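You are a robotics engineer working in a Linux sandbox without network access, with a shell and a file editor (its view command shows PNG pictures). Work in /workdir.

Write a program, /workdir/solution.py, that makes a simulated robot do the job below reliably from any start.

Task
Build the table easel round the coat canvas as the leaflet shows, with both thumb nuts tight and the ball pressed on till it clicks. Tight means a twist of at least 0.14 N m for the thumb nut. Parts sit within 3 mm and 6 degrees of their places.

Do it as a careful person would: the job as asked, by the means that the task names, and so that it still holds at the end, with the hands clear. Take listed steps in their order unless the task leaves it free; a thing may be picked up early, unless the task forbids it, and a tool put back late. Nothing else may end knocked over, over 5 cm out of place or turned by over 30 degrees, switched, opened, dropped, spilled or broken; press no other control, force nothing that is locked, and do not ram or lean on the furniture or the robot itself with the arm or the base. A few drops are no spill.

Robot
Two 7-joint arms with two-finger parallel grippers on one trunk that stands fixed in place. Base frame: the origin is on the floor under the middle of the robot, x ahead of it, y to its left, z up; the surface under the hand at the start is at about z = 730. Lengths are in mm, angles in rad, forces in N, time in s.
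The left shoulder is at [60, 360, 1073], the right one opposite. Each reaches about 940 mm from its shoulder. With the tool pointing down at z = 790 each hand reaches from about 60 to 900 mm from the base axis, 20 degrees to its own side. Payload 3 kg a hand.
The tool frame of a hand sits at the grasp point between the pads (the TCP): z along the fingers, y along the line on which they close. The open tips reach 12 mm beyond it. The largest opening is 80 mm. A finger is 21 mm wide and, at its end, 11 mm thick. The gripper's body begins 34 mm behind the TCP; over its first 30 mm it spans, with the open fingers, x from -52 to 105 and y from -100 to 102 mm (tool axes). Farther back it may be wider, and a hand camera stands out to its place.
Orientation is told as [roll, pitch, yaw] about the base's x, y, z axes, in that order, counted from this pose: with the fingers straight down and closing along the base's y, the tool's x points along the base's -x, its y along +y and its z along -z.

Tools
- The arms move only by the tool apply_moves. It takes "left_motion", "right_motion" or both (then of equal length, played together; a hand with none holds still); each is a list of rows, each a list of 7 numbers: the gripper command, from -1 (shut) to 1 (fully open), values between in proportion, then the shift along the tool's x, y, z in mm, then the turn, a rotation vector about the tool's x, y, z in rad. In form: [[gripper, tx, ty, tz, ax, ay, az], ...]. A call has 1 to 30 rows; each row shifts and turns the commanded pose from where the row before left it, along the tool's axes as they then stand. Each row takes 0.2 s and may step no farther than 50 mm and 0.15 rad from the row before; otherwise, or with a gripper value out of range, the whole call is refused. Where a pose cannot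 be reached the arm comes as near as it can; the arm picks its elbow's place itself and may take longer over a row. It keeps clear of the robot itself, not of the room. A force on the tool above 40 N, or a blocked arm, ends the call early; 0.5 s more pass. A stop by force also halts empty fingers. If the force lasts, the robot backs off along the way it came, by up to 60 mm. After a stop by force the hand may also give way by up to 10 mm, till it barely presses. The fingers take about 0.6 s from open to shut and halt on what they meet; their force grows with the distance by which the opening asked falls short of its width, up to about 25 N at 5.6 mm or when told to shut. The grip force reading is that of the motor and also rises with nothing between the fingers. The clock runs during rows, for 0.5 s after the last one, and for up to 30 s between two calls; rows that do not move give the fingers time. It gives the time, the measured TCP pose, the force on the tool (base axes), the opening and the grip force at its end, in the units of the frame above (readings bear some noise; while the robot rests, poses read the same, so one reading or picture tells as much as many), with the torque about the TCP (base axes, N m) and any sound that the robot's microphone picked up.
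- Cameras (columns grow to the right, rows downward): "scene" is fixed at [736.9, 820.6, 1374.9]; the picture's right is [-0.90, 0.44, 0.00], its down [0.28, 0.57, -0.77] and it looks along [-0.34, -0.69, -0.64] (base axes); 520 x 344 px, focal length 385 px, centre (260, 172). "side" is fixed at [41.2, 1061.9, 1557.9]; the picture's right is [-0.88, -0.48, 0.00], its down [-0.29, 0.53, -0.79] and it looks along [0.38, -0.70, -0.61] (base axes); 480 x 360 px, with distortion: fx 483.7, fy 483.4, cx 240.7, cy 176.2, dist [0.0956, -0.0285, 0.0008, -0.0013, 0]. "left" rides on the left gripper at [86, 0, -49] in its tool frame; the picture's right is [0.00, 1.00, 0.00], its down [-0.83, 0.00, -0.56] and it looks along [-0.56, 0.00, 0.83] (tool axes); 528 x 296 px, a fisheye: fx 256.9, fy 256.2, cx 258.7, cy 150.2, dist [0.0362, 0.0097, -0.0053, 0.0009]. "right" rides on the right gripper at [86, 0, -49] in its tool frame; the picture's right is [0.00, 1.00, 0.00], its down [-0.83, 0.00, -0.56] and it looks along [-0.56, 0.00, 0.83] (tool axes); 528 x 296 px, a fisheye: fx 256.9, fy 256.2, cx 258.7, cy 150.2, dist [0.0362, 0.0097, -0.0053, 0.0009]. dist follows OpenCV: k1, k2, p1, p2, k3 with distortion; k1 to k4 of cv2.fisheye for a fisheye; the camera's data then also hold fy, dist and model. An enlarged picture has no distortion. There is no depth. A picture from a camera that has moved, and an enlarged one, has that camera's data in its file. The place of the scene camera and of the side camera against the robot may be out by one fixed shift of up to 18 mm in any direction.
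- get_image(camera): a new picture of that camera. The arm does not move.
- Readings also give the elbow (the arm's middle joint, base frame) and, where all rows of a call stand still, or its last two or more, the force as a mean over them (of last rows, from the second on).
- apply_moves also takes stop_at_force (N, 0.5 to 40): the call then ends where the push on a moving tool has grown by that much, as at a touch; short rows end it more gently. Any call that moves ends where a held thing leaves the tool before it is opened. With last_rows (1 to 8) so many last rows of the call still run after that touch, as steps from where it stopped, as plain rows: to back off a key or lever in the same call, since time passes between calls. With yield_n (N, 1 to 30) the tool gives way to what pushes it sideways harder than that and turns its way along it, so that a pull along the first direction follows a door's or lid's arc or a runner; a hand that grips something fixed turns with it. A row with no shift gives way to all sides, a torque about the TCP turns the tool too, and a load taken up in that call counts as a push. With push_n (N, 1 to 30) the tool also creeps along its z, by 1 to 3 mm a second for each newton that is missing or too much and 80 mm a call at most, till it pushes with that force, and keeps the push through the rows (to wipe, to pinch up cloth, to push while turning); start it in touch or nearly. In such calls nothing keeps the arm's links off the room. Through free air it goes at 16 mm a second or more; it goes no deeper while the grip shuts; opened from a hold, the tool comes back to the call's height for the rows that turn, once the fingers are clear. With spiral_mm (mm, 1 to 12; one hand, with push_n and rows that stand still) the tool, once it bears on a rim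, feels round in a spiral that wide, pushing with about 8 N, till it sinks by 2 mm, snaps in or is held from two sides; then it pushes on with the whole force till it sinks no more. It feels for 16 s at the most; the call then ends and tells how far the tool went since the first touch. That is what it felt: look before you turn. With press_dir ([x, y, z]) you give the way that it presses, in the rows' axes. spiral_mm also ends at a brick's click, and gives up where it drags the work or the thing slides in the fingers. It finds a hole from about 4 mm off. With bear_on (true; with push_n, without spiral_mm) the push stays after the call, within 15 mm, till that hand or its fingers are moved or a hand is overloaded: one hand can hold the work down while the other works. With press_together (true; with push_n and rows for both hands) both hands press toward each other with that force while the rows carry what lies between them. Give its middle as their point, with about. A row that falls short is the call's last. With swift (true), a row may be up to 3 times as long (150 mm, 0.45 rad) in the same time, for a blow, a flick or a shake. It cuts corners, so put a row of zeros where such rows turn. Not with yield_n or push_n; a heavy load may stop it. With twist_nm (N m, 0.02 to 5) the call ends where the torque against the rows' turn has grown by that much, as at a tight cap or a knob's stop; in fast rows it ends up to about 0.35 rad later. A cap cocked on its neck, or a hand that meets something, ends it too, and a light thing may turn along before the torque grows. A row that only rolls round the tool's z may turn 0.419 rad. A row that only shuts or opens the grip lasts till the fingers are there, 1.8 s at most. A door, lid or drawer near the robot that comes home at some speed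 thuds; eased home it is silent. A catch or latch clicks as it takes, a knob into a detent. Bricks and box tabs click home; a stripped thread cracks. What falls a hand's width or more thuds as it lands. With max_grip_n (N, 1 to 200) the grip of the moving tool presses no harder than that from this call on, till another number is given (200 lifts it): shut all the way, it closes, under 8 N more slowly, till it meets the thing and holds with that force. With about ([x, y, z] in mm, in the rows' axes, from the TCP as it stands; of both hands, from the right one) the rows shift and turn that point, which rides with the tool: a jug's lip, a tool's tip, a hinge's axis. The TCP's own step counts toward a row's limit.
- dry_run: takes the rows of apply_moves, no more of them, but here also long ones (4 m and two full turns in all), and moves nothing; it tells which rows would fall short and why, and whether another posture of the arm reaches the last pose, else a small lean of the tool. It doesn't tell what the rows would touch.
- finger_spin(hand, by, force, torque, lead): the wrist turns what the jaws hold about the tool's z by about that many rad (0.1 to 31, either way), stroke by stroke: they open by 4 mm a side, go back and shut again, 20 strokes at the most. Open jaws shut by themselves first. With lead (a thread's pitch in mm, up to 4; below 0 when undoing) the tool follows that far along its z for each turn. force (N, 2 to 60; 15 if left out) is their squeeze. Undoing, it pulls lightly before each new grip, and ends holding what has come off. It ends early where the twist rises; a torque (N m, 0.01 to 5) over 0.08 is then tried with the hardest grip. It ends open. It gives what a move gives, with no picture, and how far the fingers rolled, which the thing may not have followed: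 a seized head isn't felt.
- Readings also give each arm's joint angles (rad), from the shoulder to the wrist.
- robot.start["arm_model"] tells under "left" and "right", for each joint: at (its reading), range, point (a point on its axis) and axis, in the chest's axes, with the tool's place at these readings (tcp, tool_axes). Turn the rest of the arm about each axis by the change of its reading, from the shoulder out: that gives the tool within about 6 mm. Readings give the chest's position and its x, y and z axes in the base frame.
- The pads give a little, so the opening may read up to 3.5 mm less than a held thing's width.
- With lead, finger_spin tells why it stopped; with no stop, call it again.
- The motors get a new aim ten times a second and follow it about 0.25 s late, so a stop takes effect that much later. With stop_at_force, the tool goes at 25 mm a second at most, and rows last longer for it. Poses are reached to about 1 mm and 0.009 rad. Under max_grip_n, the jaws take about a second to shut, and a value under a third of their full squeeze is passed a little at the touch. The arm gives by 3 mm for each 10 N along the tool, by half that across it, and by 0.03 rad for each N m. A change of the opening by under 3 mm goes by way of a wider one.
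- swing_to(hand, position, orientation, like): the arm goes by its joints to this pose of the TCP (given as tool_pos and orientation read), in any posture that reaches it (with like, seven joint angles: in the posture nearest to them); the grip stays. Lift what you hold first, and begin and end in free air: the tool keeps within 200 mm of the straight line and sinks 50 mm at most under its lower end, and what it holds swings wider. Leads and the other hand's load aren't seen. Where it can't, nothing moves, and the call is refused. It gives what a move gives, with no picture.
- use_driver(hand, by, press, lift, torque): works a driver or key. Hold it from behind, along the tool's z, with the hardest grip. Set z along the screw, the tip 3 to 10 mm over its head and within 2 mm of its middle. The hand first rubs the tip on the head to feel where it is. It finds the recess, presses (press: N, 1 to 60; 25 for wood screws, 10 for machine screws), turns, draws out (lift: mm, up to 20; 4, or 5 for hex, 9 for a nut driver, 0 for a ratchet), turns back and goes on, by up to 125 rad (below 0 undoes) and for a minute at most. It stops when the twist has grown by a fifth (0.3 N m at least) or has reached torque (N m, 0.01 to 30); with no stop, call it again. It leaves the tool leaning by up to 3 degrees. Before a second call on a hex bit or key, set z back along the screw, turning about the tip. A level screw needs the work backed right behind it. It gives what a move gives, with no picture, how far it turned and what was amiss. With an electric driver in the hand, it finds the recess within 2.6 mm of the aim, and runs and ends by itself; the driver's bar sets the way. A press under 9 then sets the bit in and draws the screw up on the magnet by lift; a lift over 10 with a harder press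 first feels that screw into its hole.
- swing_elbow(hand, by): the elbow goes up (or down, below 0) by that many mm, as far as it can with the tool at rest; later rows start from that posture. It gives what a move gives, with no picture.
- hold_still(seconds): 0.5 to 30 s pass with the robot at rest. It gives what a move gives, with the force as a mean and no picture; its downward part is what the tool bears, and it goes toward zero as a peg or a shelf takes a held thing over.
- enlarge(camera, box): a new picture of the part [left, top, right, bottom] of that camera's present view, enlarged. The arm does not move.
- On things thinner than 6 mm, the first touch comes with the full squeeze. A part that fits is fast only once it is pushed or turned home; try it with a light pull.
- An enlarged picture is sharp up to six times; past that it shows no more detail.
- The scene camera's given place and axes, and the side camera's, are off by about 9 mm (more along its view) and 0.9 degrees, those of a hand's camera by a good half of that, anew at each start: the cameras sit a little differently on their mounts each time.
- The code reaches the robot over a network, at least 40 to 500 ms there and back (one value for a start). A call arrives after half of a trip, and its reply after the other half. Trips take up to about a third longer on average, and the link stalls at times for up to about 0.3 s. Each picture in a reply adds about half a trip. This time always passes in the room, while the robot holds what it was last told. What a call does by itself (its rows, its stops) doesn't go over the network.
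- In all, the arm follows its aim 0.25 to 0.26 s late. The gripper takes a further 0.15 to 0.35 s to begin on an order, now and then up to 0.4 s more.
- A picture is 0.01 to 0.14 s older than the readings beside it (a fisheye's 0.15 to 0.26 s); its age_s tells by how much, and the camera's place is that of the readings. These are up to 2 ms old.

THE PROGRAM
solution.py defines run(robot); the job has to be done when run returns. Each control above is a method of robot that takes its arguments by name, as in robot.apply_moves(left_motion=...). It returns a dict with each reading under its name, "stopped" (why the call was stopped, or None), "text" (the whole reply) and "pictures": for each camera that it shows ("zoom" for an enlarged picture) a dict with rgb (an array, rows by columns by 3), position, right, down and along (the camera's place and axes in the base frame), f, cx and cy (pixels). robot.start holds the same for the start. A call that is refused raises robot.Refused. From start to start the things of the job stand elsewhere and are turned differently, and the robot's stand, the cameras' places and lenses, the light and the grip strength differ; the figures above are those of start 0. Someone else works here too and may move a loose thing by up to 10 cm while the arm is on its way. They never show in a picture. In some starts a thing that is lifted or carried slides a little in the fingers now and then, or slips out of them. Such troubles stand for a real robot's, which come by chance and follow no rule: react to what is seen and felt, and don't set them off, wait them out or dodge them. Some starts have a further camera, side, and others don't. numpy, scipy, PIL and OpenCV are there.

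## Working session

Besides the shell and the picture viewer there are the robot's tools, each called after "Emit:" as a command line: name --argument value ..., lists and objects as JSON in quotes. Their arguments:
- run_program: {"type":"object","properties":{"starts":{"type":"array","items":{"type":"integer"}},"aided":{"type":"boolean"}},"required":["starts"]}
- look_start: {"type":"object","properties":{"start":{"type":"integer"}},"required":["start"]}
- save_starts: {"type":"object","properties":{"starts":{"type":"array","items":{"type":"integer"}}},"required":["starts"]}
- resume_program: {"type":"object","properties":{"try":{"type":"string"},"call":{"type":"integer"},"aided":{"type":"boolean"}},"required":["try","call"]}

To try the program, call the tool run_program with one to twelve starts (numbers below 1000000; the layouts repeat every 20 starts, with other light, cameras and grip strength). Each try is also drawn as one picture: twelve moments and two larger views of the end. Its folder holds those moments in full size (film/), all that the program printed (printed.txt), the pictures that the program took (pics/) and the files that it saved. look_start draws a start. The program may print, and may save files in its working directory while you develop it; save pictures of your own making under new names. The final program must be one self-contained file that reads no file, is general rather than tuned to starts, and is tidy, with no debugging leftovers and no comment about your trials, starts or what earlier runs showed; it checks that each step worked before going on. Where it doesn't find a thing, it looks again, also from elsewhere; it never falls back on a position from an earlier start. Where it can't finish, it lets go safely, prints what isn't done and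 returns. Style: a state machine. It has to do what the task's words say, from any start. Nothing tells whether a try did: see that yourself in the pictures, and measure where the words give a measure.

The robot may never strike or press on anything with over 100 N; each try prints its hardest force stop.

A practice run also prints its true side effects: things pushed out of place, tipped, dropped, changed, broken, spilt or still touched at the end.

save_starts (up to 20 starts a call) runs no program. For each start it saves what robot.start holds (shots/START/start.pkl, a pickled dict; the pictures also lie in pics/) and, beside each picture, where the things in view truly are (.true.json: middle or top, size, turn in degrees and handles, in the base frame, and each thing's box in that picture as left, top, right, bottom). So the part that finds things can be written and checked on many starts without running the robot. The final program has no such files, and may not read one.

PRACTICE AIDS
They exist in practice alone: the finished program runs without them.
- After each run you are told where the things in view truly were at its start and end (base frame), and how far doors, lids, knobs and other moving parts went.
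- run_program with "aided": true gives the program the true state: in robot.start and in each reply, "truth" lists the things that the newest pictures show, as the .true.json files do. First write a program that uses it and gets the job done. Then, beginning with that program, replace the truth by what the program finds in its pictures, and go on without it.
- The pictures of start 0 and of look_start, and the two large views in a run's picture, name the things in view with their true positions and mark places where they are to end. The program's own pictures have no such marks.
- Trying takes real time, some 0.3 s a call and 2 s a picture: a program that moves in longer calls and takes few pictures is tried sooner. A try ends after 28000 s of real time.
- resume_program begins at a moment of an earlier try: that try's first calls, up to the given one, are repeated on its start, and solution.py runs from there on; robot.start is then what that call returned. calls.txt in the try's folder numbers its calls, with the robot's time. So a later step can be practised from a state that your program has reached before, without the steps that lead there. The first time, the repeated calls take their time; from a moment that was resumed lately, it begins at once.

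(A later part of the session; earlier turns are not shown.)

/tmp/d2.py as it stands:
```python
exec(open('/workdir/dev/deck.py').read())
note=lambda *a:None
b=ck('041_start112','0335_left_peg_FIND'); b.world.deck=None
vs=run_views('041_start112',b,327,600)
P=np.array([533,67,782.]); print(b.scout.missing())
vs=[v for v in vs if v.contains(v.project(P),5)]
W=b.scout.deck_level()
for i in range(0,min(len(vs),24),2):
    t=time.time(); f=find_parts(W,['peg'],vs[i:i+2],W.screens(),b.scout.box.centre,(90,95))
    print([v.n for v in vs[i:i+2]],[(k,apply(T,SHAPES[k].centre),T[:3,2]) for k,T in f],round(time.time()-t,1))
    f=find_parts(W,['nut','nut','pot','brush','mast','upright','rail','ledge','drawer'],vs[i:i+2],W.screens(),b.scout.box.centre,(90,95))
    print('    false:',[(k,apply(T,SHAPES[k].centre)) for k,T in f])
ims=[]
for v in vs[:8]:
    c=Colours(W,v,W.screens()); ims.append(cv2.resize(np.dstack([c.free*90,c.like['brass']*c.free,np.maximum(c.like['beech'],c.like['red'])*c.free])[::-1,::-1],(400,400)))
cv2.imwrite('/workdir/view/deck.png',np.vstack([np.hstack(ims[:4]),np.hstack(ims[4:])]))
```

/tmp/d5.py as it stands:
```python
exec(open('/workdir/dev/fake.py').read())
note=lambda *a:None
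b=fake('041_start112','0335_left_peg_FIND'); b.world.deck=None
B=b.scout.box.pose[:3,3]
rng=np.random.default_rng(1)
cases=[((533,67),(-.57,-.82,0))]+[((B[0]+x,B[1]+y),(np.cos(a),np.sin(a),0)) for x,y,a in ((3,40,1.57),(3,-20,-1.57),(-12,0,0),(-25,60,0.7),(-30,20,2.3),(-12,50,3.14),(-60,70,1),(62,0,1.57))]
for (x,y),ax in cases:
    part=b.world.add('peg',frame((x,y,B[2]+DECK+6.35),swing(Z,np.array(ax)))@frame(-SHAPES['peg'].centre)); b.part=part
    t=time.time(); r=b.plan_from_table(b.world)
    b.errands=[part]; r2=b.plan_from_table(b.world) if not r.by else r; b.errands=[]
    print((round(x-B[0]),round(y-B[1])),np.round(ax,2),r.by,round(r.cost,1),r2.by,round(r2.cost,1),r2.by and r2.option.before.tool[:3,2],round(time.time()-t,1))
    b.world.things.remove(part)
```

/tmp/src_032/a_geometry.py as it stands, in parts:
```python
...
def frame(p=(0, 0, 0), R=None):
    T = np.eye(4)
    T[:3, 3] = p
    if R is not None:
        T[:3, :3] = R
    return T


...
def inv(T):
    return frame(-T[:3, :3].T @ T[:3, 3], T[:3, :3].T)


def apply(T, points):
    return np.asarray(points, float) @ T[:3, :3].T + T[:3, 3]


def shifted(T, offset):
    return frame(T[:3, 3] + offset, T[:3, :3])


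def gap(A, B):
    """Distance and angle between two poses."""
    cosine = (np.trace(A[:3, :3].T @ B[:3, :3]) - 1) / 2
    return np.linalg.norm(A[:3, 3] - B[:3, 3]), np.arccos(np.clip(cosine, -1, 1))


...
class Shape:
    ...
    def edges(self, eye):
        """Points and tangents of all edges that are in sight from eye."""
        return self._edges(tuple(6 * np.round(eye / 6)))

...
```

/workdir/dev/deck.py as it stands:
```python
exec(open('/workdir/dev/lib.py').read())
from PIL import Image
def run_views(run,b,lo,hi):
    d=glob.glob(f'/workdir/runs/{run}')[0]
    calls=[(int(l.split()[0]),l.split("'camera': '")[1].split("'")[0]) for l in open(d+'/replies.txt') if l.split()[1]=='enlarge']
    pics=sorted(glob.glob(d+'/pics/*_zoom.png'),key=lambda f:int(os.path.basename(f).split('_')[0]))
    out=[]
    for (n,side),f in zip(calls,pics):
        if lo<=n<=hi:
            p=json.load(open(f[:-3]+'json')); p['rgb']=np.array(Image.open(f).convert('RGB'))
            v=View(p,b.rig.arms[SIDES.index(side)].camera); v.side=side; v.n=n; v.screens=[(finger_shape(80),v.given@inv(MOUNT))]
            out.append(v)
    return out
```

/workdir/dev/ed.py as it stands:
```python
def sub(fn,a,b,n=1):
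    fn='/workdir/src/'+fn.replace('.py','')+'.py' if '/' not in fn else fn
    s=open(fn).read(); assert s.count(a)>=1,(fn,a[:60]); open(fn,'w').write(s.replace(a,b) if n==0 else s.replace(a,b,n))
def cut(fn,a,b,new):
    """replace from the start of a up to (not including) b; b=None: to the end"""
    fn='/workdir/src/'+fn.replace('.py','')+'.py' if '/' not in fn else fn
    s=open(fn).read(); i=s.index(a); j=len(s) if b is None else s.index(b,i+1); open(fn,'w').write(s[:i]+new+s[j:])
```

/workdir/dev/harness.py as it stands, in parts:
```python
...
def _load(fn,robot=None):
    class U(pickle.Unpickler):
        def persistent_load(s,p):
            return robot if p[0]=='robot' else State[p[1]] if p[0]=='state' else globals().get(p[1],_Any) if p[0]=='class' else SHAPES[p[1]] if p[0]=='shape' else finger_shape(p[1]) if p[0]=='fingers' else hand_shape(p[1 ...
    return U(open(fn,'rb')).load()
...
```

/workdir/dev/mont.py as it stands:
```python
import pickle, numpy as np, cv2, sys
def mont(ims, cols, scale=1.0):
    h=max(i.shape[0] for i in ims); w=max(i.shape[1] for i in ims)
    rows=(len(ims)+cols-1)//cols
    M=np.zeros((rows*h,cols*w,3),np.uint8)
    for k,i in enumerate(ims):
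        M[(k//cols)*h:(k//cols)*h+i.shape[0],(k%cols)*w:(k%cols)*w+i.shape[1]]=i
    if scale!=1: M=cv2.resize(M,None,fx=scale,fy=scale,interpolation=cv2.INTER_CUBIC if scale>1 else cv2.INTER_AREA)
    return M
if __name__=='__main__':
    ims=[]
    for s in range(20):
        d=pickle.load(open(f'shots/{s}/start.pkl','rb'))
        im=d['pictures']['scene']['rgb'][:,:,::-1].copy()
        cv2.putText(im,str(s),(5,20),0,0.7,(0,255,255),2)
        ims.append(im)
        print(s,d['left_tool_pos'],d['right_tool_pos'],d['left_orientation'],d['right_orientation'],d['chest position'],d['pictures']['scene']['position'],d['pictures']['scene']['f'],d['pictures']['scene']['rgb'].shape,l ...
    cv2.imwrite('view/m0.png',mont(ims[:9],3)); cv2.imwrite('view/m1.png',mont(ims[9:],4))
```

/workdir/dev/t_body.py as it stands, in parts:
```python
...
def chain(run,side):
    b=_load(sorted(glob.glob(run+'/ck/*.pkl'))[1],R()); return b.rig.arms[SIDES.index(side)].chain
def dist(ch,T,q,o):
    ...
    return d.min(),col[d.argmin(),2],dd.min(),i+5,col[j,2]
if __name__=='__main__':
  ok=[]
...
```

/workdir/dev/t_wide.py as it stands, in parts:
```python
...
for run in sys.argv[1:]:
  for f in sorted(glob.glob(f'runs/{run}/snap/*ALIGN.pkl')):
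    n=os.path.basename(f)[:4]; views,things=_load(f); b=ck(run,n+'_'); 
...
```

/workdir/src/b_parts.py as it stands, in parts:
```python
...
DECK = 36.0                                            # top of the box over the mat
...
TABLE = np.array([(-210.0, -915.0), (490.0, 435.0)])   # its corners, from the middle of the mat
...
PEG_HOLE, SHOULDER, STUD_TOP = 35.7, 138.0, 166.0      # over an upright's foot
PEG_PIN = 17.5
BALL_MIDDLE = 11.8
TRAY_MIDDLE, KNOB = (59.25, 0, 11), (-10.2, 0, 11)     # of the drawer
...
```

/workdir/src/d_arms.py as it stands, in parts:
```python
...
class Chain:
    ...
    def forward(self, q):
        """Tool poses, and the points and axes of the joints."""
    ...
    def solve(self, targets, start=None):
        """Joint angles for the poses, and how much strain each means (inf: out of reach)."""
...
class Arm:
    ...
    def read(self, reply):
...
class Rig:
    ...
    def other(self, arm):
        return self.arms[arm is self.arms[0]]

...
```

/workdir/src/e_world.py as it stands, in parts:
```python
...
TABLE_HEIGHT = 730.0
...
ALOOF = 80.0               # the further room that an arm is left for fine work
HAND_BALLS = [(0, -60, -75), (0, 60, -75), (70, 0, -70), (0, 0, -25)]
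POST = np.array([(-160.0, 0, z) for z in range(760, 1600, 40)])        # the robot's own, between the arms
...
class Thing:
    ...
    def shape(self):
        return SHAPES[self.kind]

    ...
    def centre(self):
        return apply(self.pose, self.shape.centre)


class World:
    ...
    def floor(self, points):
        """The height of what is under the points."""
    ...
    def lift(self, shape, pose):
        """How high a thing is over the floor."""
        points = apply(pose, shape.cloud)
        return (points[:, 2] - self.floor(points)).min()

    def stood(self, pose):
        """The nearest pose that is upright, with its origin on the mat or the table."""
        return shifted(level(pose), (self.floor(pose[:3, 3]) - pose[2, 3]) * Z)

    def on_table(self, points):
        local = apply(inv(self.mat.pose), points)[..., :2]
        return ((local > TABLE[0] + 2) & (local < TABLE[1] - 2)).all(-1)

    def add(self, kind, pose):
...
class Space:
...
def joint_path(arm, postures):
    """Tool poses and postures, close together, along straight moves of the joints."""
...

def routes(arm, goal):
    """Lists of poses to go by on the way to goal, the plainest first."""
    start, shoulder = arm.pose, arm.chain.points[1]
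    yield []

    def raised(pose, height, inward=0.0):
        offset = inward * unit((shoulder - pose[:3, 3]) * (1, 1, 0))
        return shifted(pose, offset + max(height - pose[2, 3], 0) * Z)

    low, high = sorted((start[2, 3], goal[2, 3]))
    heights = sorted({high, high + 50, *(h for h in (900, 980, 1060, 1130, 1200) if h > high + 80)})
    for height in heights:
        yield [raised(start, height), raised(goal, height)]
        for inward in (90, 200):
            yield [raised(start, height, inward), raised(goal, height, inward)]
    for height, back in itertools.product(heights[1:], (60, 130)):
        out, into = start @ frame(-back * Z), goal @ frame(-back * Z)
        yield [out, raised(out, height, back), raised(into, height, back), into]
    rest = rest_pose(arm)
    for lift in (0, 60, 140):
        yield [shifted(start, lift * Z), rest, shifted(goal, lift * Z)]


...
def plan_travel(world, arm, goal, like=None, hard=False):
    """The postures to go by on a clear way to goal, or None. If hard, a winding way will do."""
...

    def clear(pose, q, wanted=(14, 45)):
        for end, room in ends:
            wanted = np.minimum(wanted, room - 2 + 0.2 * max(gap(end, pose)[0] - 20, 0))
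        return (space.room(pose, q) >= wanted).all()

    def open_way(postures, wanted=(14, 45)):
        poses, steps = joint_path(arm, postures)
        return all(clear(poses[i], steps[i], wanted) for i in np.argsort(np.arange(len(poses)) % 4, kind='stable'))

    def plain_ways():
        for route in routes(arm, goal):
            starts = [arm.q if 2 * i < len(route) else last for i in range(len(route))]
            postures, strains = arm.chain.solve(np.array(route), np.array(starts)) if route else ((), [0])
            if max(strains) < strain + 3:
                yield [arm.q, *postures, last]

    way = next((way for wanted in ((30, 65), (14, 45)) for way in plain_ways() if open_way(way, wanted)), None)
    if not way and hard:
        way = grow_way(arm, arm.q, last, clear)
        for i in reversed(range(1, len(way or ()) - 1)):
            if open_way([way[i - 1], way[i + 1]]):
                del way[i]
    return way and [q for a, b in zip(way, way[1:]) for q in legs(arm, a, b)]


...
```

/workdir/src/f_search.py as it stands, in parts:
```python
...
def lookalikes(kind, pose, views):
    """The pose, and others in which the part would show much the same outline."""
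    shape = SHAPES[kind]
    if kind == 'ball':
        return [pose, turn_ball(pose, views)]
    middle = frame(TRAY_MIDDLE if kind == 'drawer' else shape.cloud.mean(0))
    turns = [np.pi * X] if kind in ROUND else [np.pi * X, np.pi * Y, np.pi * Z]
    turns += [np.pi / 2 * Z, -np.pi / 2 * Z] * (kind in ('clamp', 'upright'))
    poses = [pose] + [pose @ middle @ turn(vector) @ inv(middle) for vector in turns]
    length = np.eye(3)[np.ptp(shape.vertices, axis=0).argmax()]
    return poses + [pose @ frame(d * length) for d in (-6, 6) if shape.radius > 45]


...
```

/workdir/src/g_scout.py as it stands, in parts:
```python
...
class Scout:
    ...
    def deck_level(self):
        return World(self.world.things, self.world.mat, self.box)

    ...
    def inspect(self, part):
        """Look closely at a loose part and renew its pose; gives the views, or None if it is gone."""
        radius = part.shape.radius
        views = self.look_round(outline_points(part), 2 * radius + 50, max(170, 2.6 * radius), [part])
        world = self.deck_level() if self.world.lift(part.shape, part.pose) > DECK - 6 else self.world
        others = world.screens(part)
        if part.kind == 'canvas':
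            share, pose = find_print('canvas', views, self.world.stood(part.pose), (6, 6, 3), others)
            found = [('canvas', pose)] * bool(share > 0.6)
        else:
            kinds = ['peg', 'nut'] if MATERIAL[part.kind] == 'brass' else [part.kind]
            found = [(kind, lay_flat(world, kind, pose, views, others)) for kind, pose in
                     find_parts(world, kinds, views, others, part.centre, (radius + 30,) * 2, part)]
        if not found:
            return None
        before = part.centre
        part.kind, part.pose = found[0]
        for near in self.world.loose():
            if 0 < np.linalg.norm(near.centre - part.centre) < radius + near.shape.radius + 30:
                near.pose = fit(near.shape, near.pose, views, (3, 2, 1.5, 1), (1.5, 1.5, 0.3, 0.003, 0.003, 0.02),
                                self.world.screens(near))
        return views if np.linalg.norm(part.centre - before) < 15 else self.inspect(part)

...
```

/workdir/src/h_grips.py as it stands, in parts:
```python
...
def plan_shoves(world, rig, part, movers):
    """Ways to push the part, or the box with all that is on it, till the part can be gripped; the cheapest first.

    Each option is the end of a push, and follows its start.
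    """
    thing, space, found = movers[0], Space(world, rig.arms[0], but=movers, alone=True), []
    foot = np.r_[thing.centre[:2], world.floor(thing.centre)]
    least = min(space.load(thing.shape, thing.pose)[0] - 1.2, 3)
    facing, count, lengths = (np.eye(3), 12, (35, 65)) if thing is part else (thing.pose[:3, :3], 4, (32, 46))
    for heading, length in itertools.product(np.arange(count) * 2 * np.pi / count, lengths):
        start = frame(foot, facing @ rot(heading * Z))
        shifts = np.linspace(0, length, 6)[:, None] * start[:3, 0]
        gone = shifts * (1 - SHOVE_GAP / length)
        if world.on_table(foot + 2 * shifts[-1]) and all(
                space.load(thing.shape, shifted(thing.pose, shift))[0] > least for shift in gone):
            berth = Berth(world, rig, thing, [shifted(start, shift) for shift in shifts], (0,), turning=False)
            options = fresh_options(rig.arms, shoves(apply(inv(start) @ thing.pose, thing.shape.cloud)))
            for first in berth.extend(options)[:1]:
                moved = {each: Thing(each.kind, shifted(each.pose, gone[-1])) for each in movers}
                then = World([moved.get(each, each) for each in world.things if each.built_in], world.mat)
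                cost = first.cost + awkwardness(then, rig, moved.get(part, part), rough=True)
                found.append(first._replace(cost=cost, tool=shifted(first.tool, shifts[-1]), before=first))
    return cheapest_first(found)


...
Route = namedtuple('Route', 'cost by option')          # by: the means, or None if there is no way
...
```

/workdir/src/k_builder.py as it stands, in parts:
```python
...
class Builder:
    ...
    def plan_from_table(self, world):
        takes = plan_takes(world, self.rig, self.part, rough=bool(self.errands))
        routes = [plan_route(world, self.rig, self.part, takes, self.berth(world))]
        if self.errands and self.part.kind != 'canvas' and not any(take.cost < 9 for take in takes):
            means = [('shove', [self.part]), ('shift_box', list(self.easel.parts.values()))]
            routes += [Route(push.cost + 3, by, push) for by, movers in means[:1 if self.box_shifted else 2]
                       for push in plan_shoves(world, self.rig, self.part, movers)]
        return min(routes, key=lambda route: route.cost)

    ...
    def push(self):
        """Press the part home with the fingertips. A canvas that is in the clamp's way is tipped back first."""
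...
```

```bash
cd /workdir; cat > /tmp/e3.py <<'E'
exec(open('/workdir/dev/ed.py').read())
sub('e_world','''    def stood(self, pose):''','''    def on_deck(self, thing):
        """Whether a loose thing lies on top of the box."""
        return not thing.built_in and self.lift(thing.shape, thing.pose) > DECK - 6

    def stood(self, pose):''')
sub('g_scout','''self.deck_level() if self.world.lift(part.shape, part.pose) > DECK - 6 else self.world''','''self.deck_level() if self.world.on_deck(part) else self.world''')
sub('h_grips','''    foot = np.r_[thing.centre[:2], world.floor(thing.centre)]
''','''    foot = np.r_[thing.centre[:2], world.floor(thing.centre) + DECK * world.on_deck(thing)]
''')
sub('k_builder','''            means = [('shove', [self.part]), ('shift_box', list(self.easel.parts.values()))]
            routes += [Route(push.cost + 3, by, push) for by, movers in means[:1 if self.box_shifted else 2]
''','''            means = [('shove', [self.part])]
            if not (self.box_shifted or world.on_deck(self.part)):
                means.append(('shift_box', list(self.easel.parts.values())))
            routes += [Route(push.cost + 3, by, push) for by, movers in means
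''')
sub('f_search','''    middle = frame(TRAY_MIDDLE if kind == 'drawer' else shape.cloud.mean(0))
''','''    middle = frame({'drawer': TRAY_MIDDLE, 'peg': PEG_HEAD}.get(kind, shape.cloud.mean(0)))
''')
sub('b_parts','''PEG_PIN = 17.5
''','''PEG_PIN, PEG_HEAD = 17.5, (0, 0, 28.2)                 # the length of its pin, and the middle of its head
''')
E
python3 /tmp/e3.py; OPENBLAS_NUM_THREADS=1 python3 /tmp/d2.py | grep -v false &
sed -i 's/((3,40,1.57),.*))\]/((3,40,1.57),(3,-20,-1.57),(0,60,0.9))]/; s/,r2.by and r2.option.before.tool\[:3,2\]/,r2.by and (r2.option.before.tool[:3,2],r2.option.before.tool[:3,3]-B,r2.option.tool[:3,3]-B)/' /tmp/d5.py;  OPENBLAS_NUM_THREADS=1 python3 /tmp/d5.py; wait
```

```text
['peg']
[331, 335] [('peg', array([531.42,  66.61, 781.28]), array([-0.54, -0.82, -0.2 ]))] 0.4
[338, 342] [('peg', array([530.48,  67.67, 780.22]), array([-0.54, -0.84, -0.03]))] 0.5
[346, 347] [('peg', array([522.35,  59.31, 793.59]), array([ 0.22, -0.27, -0.94]))] 0.4
[352, 356] [('peg', array([532.87,  65.84, 781.22]), array([-0.58, -0.81,  0.06]))] 0.6
[360, 366] [('peg', array([534.93,  66.93, 777.62]), array([-0.58, -0.81,  0.07]))] 0.3
[372, 382] [('peg', array([531.68,  67.57, 779.32]), array([-0.62, -0.78, -0.09]))] 0.3
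[409, 413] [('peg', array([532.33,  66.14, 776.41]), array([-0.54, -0.84, -0.02]))] 0.4
[418, 424] [('peg', array([533.45,  67.17, 779.63]), array([-0.59, -0.81,  0.  ]))] 0.4
[428, 432] [('peg', array([534.55,  68.47, 776.95]), array([-0.6 , -0.8 ,  0.02]))] 0.4
[438, 444] [('peg', array([531.75,  67.51, 779.57]), array([-0.62, -0.78, -0.08]))] 0.2
[454, 469] [] 0.2
[472, 476] [('peg', array([532.16,  66.47, 777.53]), array([-0.58, -0.82,  0.04]))] 0.5
(-4, 38) [-0.57 -0.82  0.  ] None 30.0 stopover 11.1 (array([ 0.49,  0.09, -0.87]), array([-8.65, 31.53, 53.29]), array([ 101.28, -544.67,    9.11])) 21.9
(3, 40) [0. 1. 0.] None 30.0 None 30.0 None 28.3
(3, -20) [ 0. -1.  0.] None 30.0 None 30.0 None 27.5
(0, 60) [0.62 0.78 0.  ] None 30.0 None 30.0 None 30.2
```

```bash
cd /workdir; grep -n -m3 -A6 '== pot ' runs/041_start113/log.txt | cut -c1-260 | head -14; N=$(grep -m1 'pot slipped' runs/041_start113/log.txt | sed 's/\[\([0-9]*\) .*/\1/'); awk -v n=$N '$1>=n-3 && $1<=n' runs/041_start113/replies.txt | cut -c1-330; ls runs/041_start113/ck | grep pot | head -5; sed -n '/^class Arm/,/^class Rig/p' src/d_arms.py
```

```text
517:[1095 2360s] == pot FIND cpu 533 real 3625 mem 350
518-[1104 2379s] lay flat pot 1.2 0.11 (0.91, 0.9)
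519-[1104 2379s] part [ 487.28 -158.2   738.1     0.01   -0.01   -9.32] plan direct right 0.24 0.3 grip [  0.     0.    26.14   0.   170.     0.  ] z [-0.16 -0.06 -0.98] 50.4
520:[1104 2379s] == pot PICK cpu 542 real 3653 mem 350
521-[1108 2392s] last look [-0.09  0.07 -0.02 -0.09  0.25 -0.74] 0.88 222
522-[1111 2399s] closed 33.7 34.4 [ 0.06 -0.06 -0.29 -0.03  0.06  0.12] [ 0.6 -0.9  0.8]
523:[1112 2401s] == pot CARRY cpu 542 real 3666 mem 350
524-[1112 2401s] route direct 0.04 z [ 0.17  0.   -0.98] x [-0.98 -0.   -0.17] 44.4 0
525-[1113 2403s] TROUBLE the pot slipped out of the fingers
526-[1113 2403s] == pot RECOVER cpu 542 real 3668 mem 350
527-[1121 2414s] == pot FIND cpu 543 real 3675 mem 350
528-[1188 2521s] TROUBLE no pot is in sight
529-[1188 2521s] == pot RECOVER cpu 554 real 3750 mem 350
1110 apply_moves {'right_motion': '9 rows', 'stop_at_force': 5} clock: 2397.2 | left_tool_pos: [340.3, 450.0, 1150.2] | left_orientation: [-0.002, -0.002, -0.004] | left_ft_force: [0.3, -0.3, 0.4] | left_moment: [-0.01, 0.0, 0.01] | left_opening: 60.2 | left_grip_force: 0.0 | left_joint angles: [-0.283, -0.864, -0.023, 2.606, -0
1111 apply_moves {'right_motion': '1 rows', 'max_grip_n': 200.0} clock: 2399.1 | left_tool_pos: [340.3, 449.9, 1150.2] | left_orientation: [-0.002, -0.002, -0.004] | left_ft_force: [0.5, -0.3, 0.0] | left_mean force: [0.06, -0.03, 0.09] | left_moment: [0.0, 0.0, -0.03] | left_opening: 60.2 | left_grip_force: 0.1 | left_joint ang
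1112 apply_moves {'right_motion': '8 rows'} clock: 2401.4 | left_tool_pos: [340.3, 449.9, 1150.1] | left_orientation: [-0.002, -0.002, -0.004] | left_ft_force: [-0.6, -0.9, 0.9] | left_moment: [-0.03, 0.02, 0.01] | left_opening: 60.2 | left_grip_force: 0.0 | left_joint angles: [-0.283, -0.864, -0.023, 2.606, -0.016, 1.398, -0.29
1113 swing_to {'hand': 'right', 'position': [406.2317819251422, -196.2534863218653, 874.5002427231598], 'orientation': [-0.001959400351307039, -0.17600496617240724, -2.794024788006683], 'like': [0.4154028144096125, -0.022167225481986342, 0.02138445448468466, 2.6625598285336403, 0.02898734926848421, 0.6766969775927707, -3.0760283
1095_pot_FIND.pkl
1104_pot_PICK.pkl
1112_pot_CARRY.pkl
1113_pot_RECOVER.pkl
1121_pot_FIND.pkl
class Arm:
    """One arm with its gripper and camera."""

    def __init__(self, rig, side):
        self.rig, self.side = rig, side
        self.outward = Y if side == 'left' else -Y
        self.chain = Chain(rig.start['arm_model'][side],
                           frame(rig.start['chest position'], np.array(rig.start['chest axes']).T))
        self.camera = Camera()
        self.held, self.grasp = None, None    # the part in the fingers, and the tool's pose in its axes
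        self.width = 0.0                      # of the part, where it is held
        self.snags = []                       # tool poses that have led to trouble in the present step
        self.read(rig.start)
        self.aim = self.pose                  # the commanded pose
        self.grip = 1.0

    def read(self, reply):
        R = Rotation.from_euler('xyz', reply[self.side + '_orientation']).as_matrix() @ TOOL_DOWN
        self.pose = frame(reply[self.side + '_tool_pos'], R)
        self.q = np.array(reply[self.side + '_joint angles'])
        self.force, self.moment = np.array(reply[self.side + '_ft_force']), np.array(reply[self.side + '_moment'])
        self.opening = reply[self.side + '_opening']
        if self.held:
            self.held.pose = self.pose @ inv(self.grasp)

    def rows(self, poses, pace):
        rows, last = [], self.aim
        for pose in poses:
            distance, angle = gap(last, pose)
            n, first = int(np.ceil(max(distance / pace, angle / min(0.008 * pace, 0.14), 1e-6))), last
            for i in range(n):
                following = between(first, pose, (i + 1) / n)
                step, last = inv(last) @ following, following
                rows.append([self.grip, *map(float, step[:3, 3]), *map(float, rotvec(step))])
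        return rows

    def send(self, rows, **options):
        """Play rows, and keep track of the commanded pose."""
        reply = self.rig.call('apply_moves', **{self.side + '_motion': rows}, **options)
        start, stopped = self.aim, reply['stopped']
        for row in rows:
            self.aim = self.aim @ frame(row[1:4], rot(row[4:]))
        if stopped and "row's line" in stopped:
            line, gone = (np.r_[T[:3, 3], 200 * rotvec(T)] for T in (inv(start) @ self.aim, inv(start) @ self.pose))
            self.aim = between(start, self.aim, gone @ line / (line @ line + 1e-9))
        elif stopped:
            self.aim = self.pose
        self.check_hold()
        return reply

    def follow(self, poses, pace, **options):
        """Play poses one after the other; gives why the arm stopped early, or None."""
        rows = self.rows(poses, pace)
        for i in range(0, len(rows), 30):
            stopped = self.send(rows[i:i + 30], **options)['stopped']
            if stopped:
                return stopped
        return None

    def move(self, *poses, pace=8.0):
        """Go along straight lines through free air."""
        stopped = self.follow(poses, pace)
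        distance, angle = gap(self.pose, self.aim)
        if stopped or distance > 8 or angle > 0.05:
            self.aim = self.pose
            raise (Trouble if stopped else Refusal)(f'the {self.side} arm did not get there: {stopped or "it fell short"}')

    def feel(self, pose, force, pace=5.0):
        """Go slowly and straight to a pose; tells whether a push of that force ended it first."""
        return bool(self.follow([pose], pace, stop_at_force=force))

    def trim(self):
        """Take some of the miss of a free move for a lasting one, which the next moves make up for."""
        self.aim = between(self.aim, self.pose, 0.35)

    def swing(self, pose, posture):
        """Go through free air by the joints, so that the elbow ends where it is meant to."""
        angles = Rotation.from_matrix(pose[:3, :3] @ TOOL_DOWN).as_euler('xyz')
        reply = self.rig.call('swing_to', hand=self.side, position=pose[:3, 3].tolist(),
                              orientation=angles.tolist(), like=posture.tolist())
        self.aim = pose
        if reply['stopped'] or gap(self.pose, pose)[0] > 6:
            self.aim = self.pose
            self.check_hold()
            raise Trouble(f'the {self.side} arm was stopped: {reply["stopped"]}')
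        self.check_hold()

    def ease(self, pose):
        """Make a very small move by the joints, which ends truer than one by rows."""
        try:
            self.swing(pose, self.q)
        except Refusal:
            self.move(pose, pace=2)

    def check_hold(self):
        if self.held and self.opening < max(self.width - 7, 1):
            kind, self.held = self.held.kind, None
            raise Trouble(f'the {kind} slipped out of the fingers')

    def set_opening(self, width, **options):
        self.grip = float(np.clip(width / 40 - 1, -1, 1))
        self.send([[self.grip, 0, 0, 0, 0, 0, 0]], **options)

    def outline(self):
        """The hand and the arm, as they screen the other hand's camera."""
        rods, ball = Shape(), unit([v for v in itertools.product((-1, 0, 1), repeat=3) if any(v)])
        for a, b, radius in self.chain.pieces(self.q):
            rods.solid(np.vstack([a + radius * ball, b + radius * ball]))
        return [(hand_shape(round(self.opening)), self.pose), (rods.done(300.0), np.eye(4))]

    def picture(self, point, size):
        """An enlarged picture of about size mm round a point."""
        self.rig.come_to_rest()
        focal, centre, frame_size = LENS
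        q = apply(inv(self.pose @ MOUNT @ self.camera.offset), point)
        off = max(np.hypot(q[0], q[1]), 1e-6)
        angle = np.arctan2(off, q[2])
        middle = centre + focal * angle * (1 + 0.036 * angle ** 2) * q[:2] / off
        half = float(np.clip(focal * np.arctan(size / 2 / np.linalg.norm(q)), 30, 147))
        middle = np.clip(middle, half, frame_size - half)
        box = [int(v) for v in (*(middle - half), *(middle + half))]
        picture = self.rig.robot.enlarge(camera=self.side, box=box)['pictures']['zoom']
        view = View(picture, self.camera)
        self.pose = view.given @ inv(MOUNT)
        if self.held:
            self.held.pose = self.pose @ inv(self.grasp)
        view.screens = [(finger_shape(round(self.opening)), self.pose), *self.rig.other(self).outline()]
        return view


class Rig:
```

```bash
cd /workdir; cat > dev/carries.py <<'E'
exec(open('/workdir/dev/lib.py').read())
note=lambda *a:None
def carries(pattern):
    for d in sorted(glob.glob(f'/workdir/runs/{pattern}')):
        cks=sorted(glob.glob(d+'/ck/*.pkl'))
        for a,b in zip(cks,cks[1:]):
            if a.endswith('CARRY.pkl') and b.endswith('ALIGN.pkl') and a.split('/')[-1][:4]!=b.split('/')[-1][:4]:
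                A,B=_load(a),_load(b); A.world.deck=None
                if gap(A.arm.pose,B.arm.pose)[0]<25: continue
                o=A.rig.other(A.arm); oB=B.rig.other(B.arm); o.pose,o.q=oB.pose,oB.q
                yield d[-3:]+' '+os.path.basename(a)[:-10],A,B.arm.pose,B.arm.q
def edge(w,P):
    l=apply(inv(w.mat.pose),P)[...,:2]; return np.minimum(l-TABLE[0],TABLE[1]-l).min(-1)
if __name__=='__main__':
    rows=[]
    for name,A,goal,q in carries(sys.argv[1]):
        arm=A.arm; t=time.time(); way=plan_travel(A.world,arm,goal,q,hard=True); t=time.time()-t
        if not way: print(name,'NO WAY'); continue
        poses,_=joint_path(arm,[arm.q,*way]); P=np.array([apply(T@inv(arm.grasp),arm.held.shape.centre) for T in poses]); e=edge(A.world,P)
        L=np.linalg.norm(np.diff(P,axis=0),axis=1).sum()
        rows.append((e.min(),min(e[0],e[-1]),P[:,2].max()-max(P[0,2],P[-1,2]),L,t))
        if e.min()<min(e[0],e[-1],120)-25 or rows[-1][2]>130: print(name,len(way),'edge',e[[0,-1]].round(),e.min().round(),'z',P[[0,-1],2].round(),P[:,2].max().round(),'len',L.round(),round(t,1))
    r=np.array(rows); print(len(r),'near edge',(r[:,0]<np.minimum(r[:,1],120)-25).mean(),'mean rise',r[:,2].mean(),'len',r[:,3].mean(),'t',r[:,4].mean())
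E
time OPENBLAS_NUM_THREADS=1 python3 dev/carries.py '041_*'
```

```text
111 0101_right_upright 3 edge [138. 302.] -63.0 z [812. 897.] 915.0 len 759.0 0.2
111 0326_left_peg 4 edge [ 92. 249.] 18.0 z [797. 821.] 1049.0 len 1329.0 0.5
111 0792_canvas 3 edge [160. 259.] 73.0 z [865. 924.] 936.0 len 736.0 0.2
111 0842_clamp 4 edge [ 94. 315.] 19.0 z [ 805. 1040.] 1044.0 len 560.0 0.2
111 0943_drawer 3 edge [43. 98.] -38.0 z [809. 758.] 810.0 len 422.0 0.1
113 0238_right_peg 4 edge [285. 248.] 169.0 z [809. 821.] 976.0 len 670.0 0.4
113 0681_left_thumb_nut 4 edge [159. 311.] 70.0 z [797. 967.] 979.0 len 747.0 0.2
114 0389_left_peg 3 edge [271. 248.] 71.0 z [797. 821.] 825.0 len 784.0 0.3
114 0501_head_rail 3 edge [ 99. 311.] 66.0 z [805. 968.] 978.0 len 710.0 0.2
114 0890_canvas 3 edge [161. 260.] 76.0 z [864. 927.] 940.0 len 737.0 0.2
114 1045_drawer 3 edge [132.  98.] 37.0 z [808. 757.] 809.0 len 334.0 0.1
114 1121_pot 4 edge [ 21. 208.] -37.0 z [809. 811.] 862.0 len 383.0 0.2
116 0309_right_peg 4 edge [101. 248.] 47.0 z [938. 821.] 944.0 len 605.0 0.2
116 0363_left_peg 3 edge [  9. 249.] -71.0 z [808. 822.] 882.0 len 623.0 0.2
117 0288_left_peg 4 edge [168. 250.] 79.0 z [809. 822.] 879.0 len 697.0 0.3
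117 0743_mast 4 edge [122. 317.] -29.0 z [807. 998.] 1002.0 len 720.0 0.2
118 0302_left_peg 3 edge [286. 249.] 188.0 z [795. 820.] 977.0 len 1032.0 0.3
119 0228_right_peg 7 edge [ 67. 249.] 34.0 z [803. 821.] 1119.0 len 1432.0 1.5
119 0989_ball 3 edge [ 96. 321.] 56.0 z [ 810. 1045.] 1048.0 len 661.0 0.1
119 1035_drawer 3 edge [113.  98.] 29.0 z [808. 758.] 835.0 len 417.0 0.1
120 0232_right_peg 3 edge [156. 248.] 87.0 z [805. 821.] 824.0 len 349.0 0.2
120 0289_left_peg 6 edge [338. 250.] 174.0 z [809. 821.] 1055.0 len 975.0 0.9
120 0719_mast 4 edge [198. 316.] 75.0 z [816. 997.] 1002.0 len 735.0 0.2
120 0772_canvas 3 edge [339. 259.] 66.0 z [871. 924.] 937.0 len 656.0 0.2
120 0931_drawer 4 edge [244.  98.] 49.0 z [805. 757.] 856.0 len 605.0 0.2
120 1008_pot 4 edge [142. 210.] 61.0 z [812. 811.] 866.0 len 484.0 0.2
120 1064_brush 4 edge [263. 202.] 13.0 z [808. 811.] 878.0 len 643.0 0.3
121 0219_right_peg 4 edge [110. 248.] 35.0 z [804. 822.] 874.0 len 371.0 0.3
121 1201_pot 4 edge [ 27. 208.] -39.0 z [808. 812.] 866.0 len 390.0 0.3
122 0282_left_peg 3 edge [ 84. 248.] -6.0 z [803. 822.] 874.0 len 610.0 0.2
122 0602_left_thumb_nut 4 edge [182. 312.] 93.0 z [796. 966.] 975.0 len 735.0 0.2
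122 0791_canvas 3 edge [161. 261.] 86.0 z [864. 924.] 925.0 len 800.0 0.1
152 near edge 0.19078947368421054 mean rise 30.249327121315208 len 531.754125101922 t 0.20093332152617605
real	0m48.689s
user	0m34.409s
sys	0m7.837s
```

```bash
cd /workdir; sed -n '/^class Chain/,/^class Arm/p' src/d_arms.py; cat > /tmp/e4.py <<'E'
exec(open('/workdir/dev/ed.py').read())
sub('e_world','''    def on_table(self, points):
        local = apply(inv(self.mat.pose), points)[..., :2]
        return ((local > TABLE[0] + 2) & (local < TABLE[1] - 2)).all(-1)
''','''    def inset(self, points):
        """How far the points are within the table's edges."""
        local = apply(inv(self.mat.pose), points)[..., :2]
        return np.minimum(local - TABLE[0], TABLE[1] - local).min(-1)

    def on_table(self, points):
        return self.inset(points) > 2
''')
sub('e_world','''def routes(arm, goal):''','''def straightened(arm, a, b, halvings=2):
    """Postures from a on to b, by which the tool keeps close to the straight line as far as the arm allows."""
    first, middle, last = arm.chain.forward(np.linspace(a, b, 3))[0]
    bulge = (middle - (first + last) / 2)[:3, 3]
    if halvings and np.linalg.norm(bulge) > 25:
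        (posture,), (strain,) = arm.chain.solve(shifted(middle, -bulge), (a + b) / 2)
        if strain < 4 and np.abs(posture - (a + b) / 2).max() < 0.8:
            return straightened(arm, a, posture, halvings - 1) + straightened(arm, posture, b, halvings - 1)
    return [b]


def hazard(world, arm, postures):
    """The cost of carrying a part along a way: it is best kept short, low and well over the table."""
    points = apply(inv(arm.grasp), arm.held.shape.centre)
    points = np.array([apply(pose, points) for pose in joint_path(arm, postures)[0]])
    heights = points[:, 2] - TABLE_HEIGHT
    costs = 0.15 + heights / 1000 + np.exp(-np.maximum(world.inset(points), -30) / (50 + 0.25 * heights))
    return np.linalg.norm(np.diff(points, axis=0), axis=1) @ (costs[1:] + costs[:-1]) / 2


def routes(arm, goal):''')
sub('e_world','''        yield [raised(start, height), raised(goal, height)]
        for inward in (90, 200):
            yield [raised(start, height, inward), raised(goal, height, inward)]
''','''        for first, second in ((0, 0), (90, 90), (200, 200)) + ((0, 90), (0, 200)) * bool(arm.held):
            yield [raised(start, height, first), raised(goal, height, second)]
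''')
sub('e_world','''    way = next((way for wanted in ((30, 65), (14, 45)) for way in plain_ways() if open_way(way, wanted)), None)
''','''    tries = ((way, wanted) for wanted in (AMPLE, TIGHT) for way in plain_ways())
    if arm.held:
        ways = list(plain_ways())
        ways += [[arm.q] + [q for a, b in zip(way, way[1:]) for q in straightened(arm, a, b)] for way in ways]
        costs = [hazard(world, arm, way) + 4 * len(way) for way in ways]
        tries = [(ways[i % len(ways)], (AMPLE, TIGHT)[i // len(ways)]) for i in np.argsort(np.outer((1, 1.5), costs), None)]
    way = next((way for way, wanted in tries if open_way(way, wanted)), None)
''')
sub('e_world','''    def clear(pose, q, wanted=(14, 45)):''','''    def clear(pose, q, wanted=TIGHT):''')
sub('e_world','''    def open_way(postures, wanted=(14, 45)):''','''    def open_way(postures, wanted=TIGHT):''')
sub('e_world','''HAND_BALLS = ''','''AMPLE, TIGHT = (30, 65), (14, 45)      # room for an arm on its way: from things, and over the table
HAND_BALLS = ''')
E
python3 /tmp/e4.py; time OPENBLAS_NUM_THREADS=1 python3 dev/carries.py '041_*'
```

```text
class Chain:
    """One arm's joints, for many postures at a time."""

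    def __init__(self, model, chest):
        self.at = np.array(model['at'])
        self.low, self.high = np.array(model['range']).T
        self.middle = (self.low + self.high) / 2
        self.points = apply(chest, model['point'])
        self.axes = unit(model['axis']) @ chest[:3, :3].T
        self.tool = chest @ frame(model['tcp'], np.array(model['tool_axes']).T)
        self.skews = np.array([np.cross(np.eye(3), a) for a in self.axes])

    def forward(self, q):
        """Tool poses, and the points and axes of the joints."""
        q = np.atleast_2d(q) - self.at
        R, t = np.tile(np.eye(3), (len(q), 1, 1)), np.zeros((len(q), 3))
        points, axes = [], []
        for angle, point, axis, K in zip(q.T, self.points, self.axes, self.skews):
            points.append(R @ point + t)
            axes.append(R @ axis)
            R = R @ (np.eye(3) + np.sin(angle)[:, None, None] * K
                     + (1 - np.cos(angle))[:, None, None] * (K @ K))
            t = points[-1] - R @ point
        T = np.tile(np.eye(4), (len(q), 1, 1))
        T[:, :3, :3], T[:, :3, 3] = R @ self.tool[:3, :3], R @ self.tool[:3, 3] + t
        return T, np.stack(points, 1), np.stack(axes, 1)

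    def _guess(self, targets):
        """An elbow-up posture that faces each target, with the hand rolled to suit."""
        q = np.tile([0, 0.1, 0, 1.9, 0, 1.1, -0.8], (len(targets), 1))
        out = targets[:, :3, 3] - 200 * targets[:, :3, 2] - self.points[0]
        q[:, 0] = np.arctan2(out[:, 1], out[:, 0]) * np.sign(self.axes[0, 2])
        T, _, axes = self.forward(q)
        D = T[:, :3, :3].transpose(0, 2, 1) @ targets[:, :3, :3]
        roll = np.arctan2(D[:, 1, 0] - D[:, 0, 1], D[:, 0, 0] + D[:, 1, 1])
        q[:, 6] += roll * np.sign((axes[:, 6] * T[:, :3, 2]).sum(1))
        q[:, 6] -= 2 * np.pi * np.round((q[:, 6] - self.middle[6]) / (2 * np.pi))
        return q

    def solve(self, targets, start=None):
        """Joint angles for the poses, and how much strain each means (inf: out of reach)."""
        targets = np.reshape(targets, (-1, 4, 4))
        q = self._guess(targets) if start is None else np.array(np.broadcast_to(start, (len(targets), 7)))
        half, size, busy = self.high - self.middle - 0.03, np.ones(len(q)), np.arange(len(q))
        for i in range(40):
            now = np.clip(q[busy], self.middle - half, self.middle + half)
            T, points, axes = self.forward(now)
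            error = np.hstack([(targets[busy, :3, 3] - T[:, :3, 3]) / 300, Rotation.from_matrix(
                targets[busy, :3, :3] @ T[:, :3, :3].transpose(0, 2, 1)).as_rotvec()])
            q[busy], size[busy] = now, np.linalg.norm(error, axis=1)
            outward = (now - self.middle) / half
            J = np.concatenate([np.cross(axes, T[:, None, :3, 3] - points) / 300, axes], 2)
            pull = -(0.15 * now * [0, 0, 1, 0, 0.15, 0, 0] + 0.3 * outward ** 15) * (i < 28)
            wanted = error / np.maximum(1, size[busy] / 0.4)[:, None] - np.einsum('nji,nj->ni', J, pull)
            free = J * (1.02 - outward ** 24)[..., None]            # a joint near its end is spared
            damped = free.transpose(0, 2, 1) @ J + 0.002 * np.eye(6)
            going = (i < 39) & ((i < 16) | (size[busy] > 5e-4))
            q[busy[going]] += (pull + (free @ np.linalg.solve(damped, wanted[..., None]))[..., 0])[going]
            busy = busy[going]
            if not len(busy):
                break
        room = np.minimum(q - self.low, self.high - q)
        strain = ((np.maximum(0, 1 - room / 0.35) ** 2).sum(1) * 3 + 0.25 * q[:, 2] ** 2 + 0.08 * q[:, 4] ** 2
                  + 6 * np.maximum(0, 0.95 - q[:, 3]) ** 2 + 40 * np.maximum(0, 0.75 - q[:, 3]) ** 2
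                  + 2 * np.maximum(0, 0.35 - q[:, 5]) ** 2)
        return q, np.where(size < 2e-3, strain, np.inf)

    def pieces(self, q):
        """The arm up to the hand as rods: their ends and radii."""
        T, points, _ = self.forward(q)
        shoulder, bend, elbow, wrist, last = points[0, [1, 2, 3, 4, 6]]
        back = T[0, :3, 2]
        return [(shoulder, bend, 75), (elbow, wrist, 62), (wrist, last - 112 * back, 52),
                (last - 112 * back, last - 45 * back, 47)]

    def links(self, q):
        """Balls that cover those rods: middles and radii."""
        pieces = list(zip(self.pieces(q), (5, 10, 4, 4)))
        return (np.vstack([np.linspace(a, b, n) for (a, b, _), n in pieces]),
                np.concatenate([np.full(n, r) for (_, _, r), n in pieces]))


class Arm:
111 0326_left_peg 4 edge [ 92. 249.] 92.0 z [797. 821.] 969.0 len 1200.0 3.1
113 0238_right_peg 4 edge [285. 248.] 169.0 z [809. 821.] 978.0 len 654.0 2.3
118 0302_left_peg 6 edge [286. 249.] 188.0 z [795. 820.] 970.0 len 996.0 4.2
119 0989_ball 3 edge [ 96. 321.] 56.0 z [ 810. 1045.] 1048.0 len 661.0 1.2
119 1035_drawer 3 edge [113.  98.] 38.0 z [808. 758.] 808.0 len 265.0 2.4
120 0289_left_peg 7 edge [338. 250.] 174.0 z [809. 821.] 975.0 len 807.0 2.7
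152 near edge 0.013157894736842105 mean rise 19.9519002107622 len 473.1221118236229 t 1.6440603074274565
real	4m16.215s
user	4m11.868s
sys	0m0.685s
```

```bash
cd /workdir; for d in runs/03[0-9]_* runs/04[01]_*; do [ -f $d/log.txt ] && echo "$(basename $d) $(grep -c 'PICK cpu' $d/log.txt) $(grep -o 'the [a-z]* slipped' $d/log.txt | awk '{print $2}' | tr '\n' ' ')"; done | awk 'NF>2{print} {n++; p+=$2} END{print n, p}' | tr '\n' ';'; echo; grep -n -B6 -A3 'canvas slipped' runs/038_start67/log.txt | cut -c1-220; ls runs/038_start67/film
```

```text
032_start23 16 rail ;034_start40 15 rail ;034_start42 11 canvas ;034_start49 12 canvas ;034_start56 18 nut ;038_start67 11 canvas ;038_start79 5 peg ;040_start101 16 rail ;040_start105 16 peg ;040_start106 20 drawer ;040_start108 17 nut ;041_start112 5 peg ;041_start113 17 nut drawer pot ;041_start114 21 peg ;041_start118 17 pot ;87 1040;
346-[776 1554s] part [ 591.38 -484.39  729.65    0.06    0.03  -28.6 ] plan direct right 1.07 1.16 grip [   0.    -34.    142.64 -110.4   110.4    29.58] z [ 0.24  0.44 -0.87] 32
347-[776 1554s] == canvas PICK cpu 227 real 1948 mem 349
348-[780 1563s] last look [ 0.23  0.2  -0.03  0.03 -0.08  0.08] 0.91 106
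349-[783 1569s] closed 15.3 16 [ 0.18 -0.34 -0.43 -0.12 -0.24  0.17] [ 0.1  0.8 -0.8]
350-[784 1571s] == canvas CARRY cpu 228 real 1957 mem 349
351-[784 1571s] route direct 0.09 z [-0.13  0.5  -0.86] x [-0.07 -0.86 -0.5 ] 26 0
352:[786 1576s] TROUBLE the canvas slipped out of the fingers
353-[786 1576s] == canvas RECOVER cpu 228 real 1960 mem 349
354-[787 1578s] TROUBLE the right arm did not get there: it fell short
355-[787 1578s] == canvas RECOVER cpu 228 real 1961 mem 349
00_0s.png
01_60s.png
02_165s.png
03_263s.png
04_511s.png
05_785s.png
06_1088s.png
07_1343s.png
08_1839s.png
09_2260s.png
10_2930s.png
11_3247s.png
```

```bash
cd /workdir; for r in 034_start42 034_start49; do grep -n -B7 -A2 'canvas slipped' runs/$r/log.txt | cut -c1-220 | head -14; echo; done; ls runs/038_start67/snap | grep canvas | head; awk '$1>=784 && $1<=786' runs/038_start67/replies.txt | sed 's/left_[a-z_ ]*: [^|]*| //g' | cut -c1-900
```

```text
371-[851 1780s] in hand [-0.92  0.1   1.48  0.24  0.4   0.09] 0.31
372-[852 1780s] box [ 0.15 -0.06 -0.09  0.   -0.    0.04] 0.75 1231
373-[852 1780s] easel [687.93 -19.27 737.98   0.     0.     0.02] [array([-0.22,  0.12, -0.04]), array([0.  , 0.07, 0.05]), array([ 0.03,  0.05, -0.01]), array([-0.06,  0.05,  0.03]), array([-0.09,  0.03, -0.01])]
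374-[852 1780s] joint [-0.23  0.06 -0.03 -0.05  0.02  0.03] supports [array([ 0.61,  0.05, -0.13, -0.08, -1.74,  0.06])]
375-[852 1780s] shares 
376-[852 1780s] == canvas INSERT cpu 310 real 2336 mem 310
377-[856 1793s]   entered 0 (np.float64(1.861531084188755), array([ 0.68, -0.11,  0.  ])) 0.66
378:[857 1795s] TROUBLE the canvas slipped out of the fingers
379-[857 1795s] == canvas RECOVER cpu 310 real 2351 mem 310
380-[858 1798s] == canvas VERIFY cpu 310 real 2352 mem 310

351-[815 1954s] locate [-0.28 -0.19  0.14  0.42  3.32  0.2 ] 0.91 215
352-[815 1954s] == mast NEXT_STEP cpu 420 real 2709 mem 302
353-[815 1954s] == canvas FIND cpu 420 real 2709 mem 302
354-[824 1974s] part [ 619.49 -294.03  736.97    0.01   -0.12    0.17] plan direct right 0.98 1.0 grip [   0.    -34.    141.87 -116.4   116.4    20.53] z [ 0.    0.34 -0.94] 32
355-[824 1974s] == canvas PICK cpu 427 real 2742 mem 302
356-[828 1987s] last look [-0.02  0.03  0.26  0.05  0.08 -0.02] 0.9 115
357-[831 1994s] closed 15.5 16 [-0.03  0.56 -0.24 -0.06  0.17  0.25] [ 0.2 -0.6 -0.4]
358:[832 1997s] TROUBLE the canvas slipped out of the fingers
359-[832 1997s] == canvas RECOVER cpu 428 real 2753 mem 302
360-[839 2007s] == canvas FIND cpu 429 real 2762 mem 302

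0793_canvas.jpg
0793_canvas.pkl
0799_canvas.jpg
0799_canvas.pkl
0811_canvas.jpg
0811_canvas.pkl
0817_canvas.jpg
0817_canvas.pkl
0829_canvas.jpg
0829_canvas.pkl
784 apply_moves {'right_motion': '8 rows'} clock: 1571.4 | right_tool_pos: [575.3, -514.0, 931.8] | right_orientation: [0.002, -0.527, 1.07] | right_ft_force: [-0.3, 0.1, -1.1] | right_moment: [-0.01, -0.02, -0.03] | right_opening: 15.3 | right_grip_force: 32.0 | right_joint angles: [-0.461, 0.18, 0.056, 2.255, 0.749, 0.808, -2.033] | right joints allow a turn about the tool's z of: [4.014, -1.571]
785 swing_to {'hand': 'right', 'position': [489.06641220876395, -488.23716378653614, 991.0134080106359], 'orientation': [0.0020222271004157744, -0.5269675752998098, 1.0700003919579297], 'like': [-0.44332653768370645, -0.1729599509483432, -0.001209361196372748, 2.5211388923065354, 0.6988199024298238, 0.895413998564664, -1.989930398177663]} clock: 1573.1 | right_tool_pos: [489.3, -488.3, 990.7] | right_orientation: [0.002, -0.529, 1.07] | right_ft_force: [0.6, 0.5, -1.1] | right_moment: [-0.03, 0.0, 0.01] | right_opening: 15.3 | right_grip_force: 31.7 | right_joint angles: [-0.475, -0.173, 0.03, 2.52, 0.705, 0.899, -1.995]
786 swing_to {'hand': 'right', 'position': [626.0717848895584, 43.86891345415801, 991.011511452393], 'orientation': [0.16676913388583836, -0.5206309845572104, 1.4895159697537388], 'like': [0.4641887373345682, 0.46726055683916473, 0.062431652299535983, 1.6953985586230023, 0.6352625862172765, 0.925752610710723, -1.392231880937075]} clock: 1575.5 | right_tool_pos: [648.3, -63.3, 998.4] | right_orientation: [0.153, -0.511, 1.419] | right_ft_force: [0.0, 5.8, 0.1] | right_moment: [-0.35, -0.04, 0.02] | right_opening: 0.0 | right_grip_force: 25.0 | right_joint angles: [0.323, 0.361, 0.033, 1.826, 0.648, 0.948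, -1.491] | heard: thud | stopped (right hand): the held thing left the tool; the commanded pose is now the measured one
```

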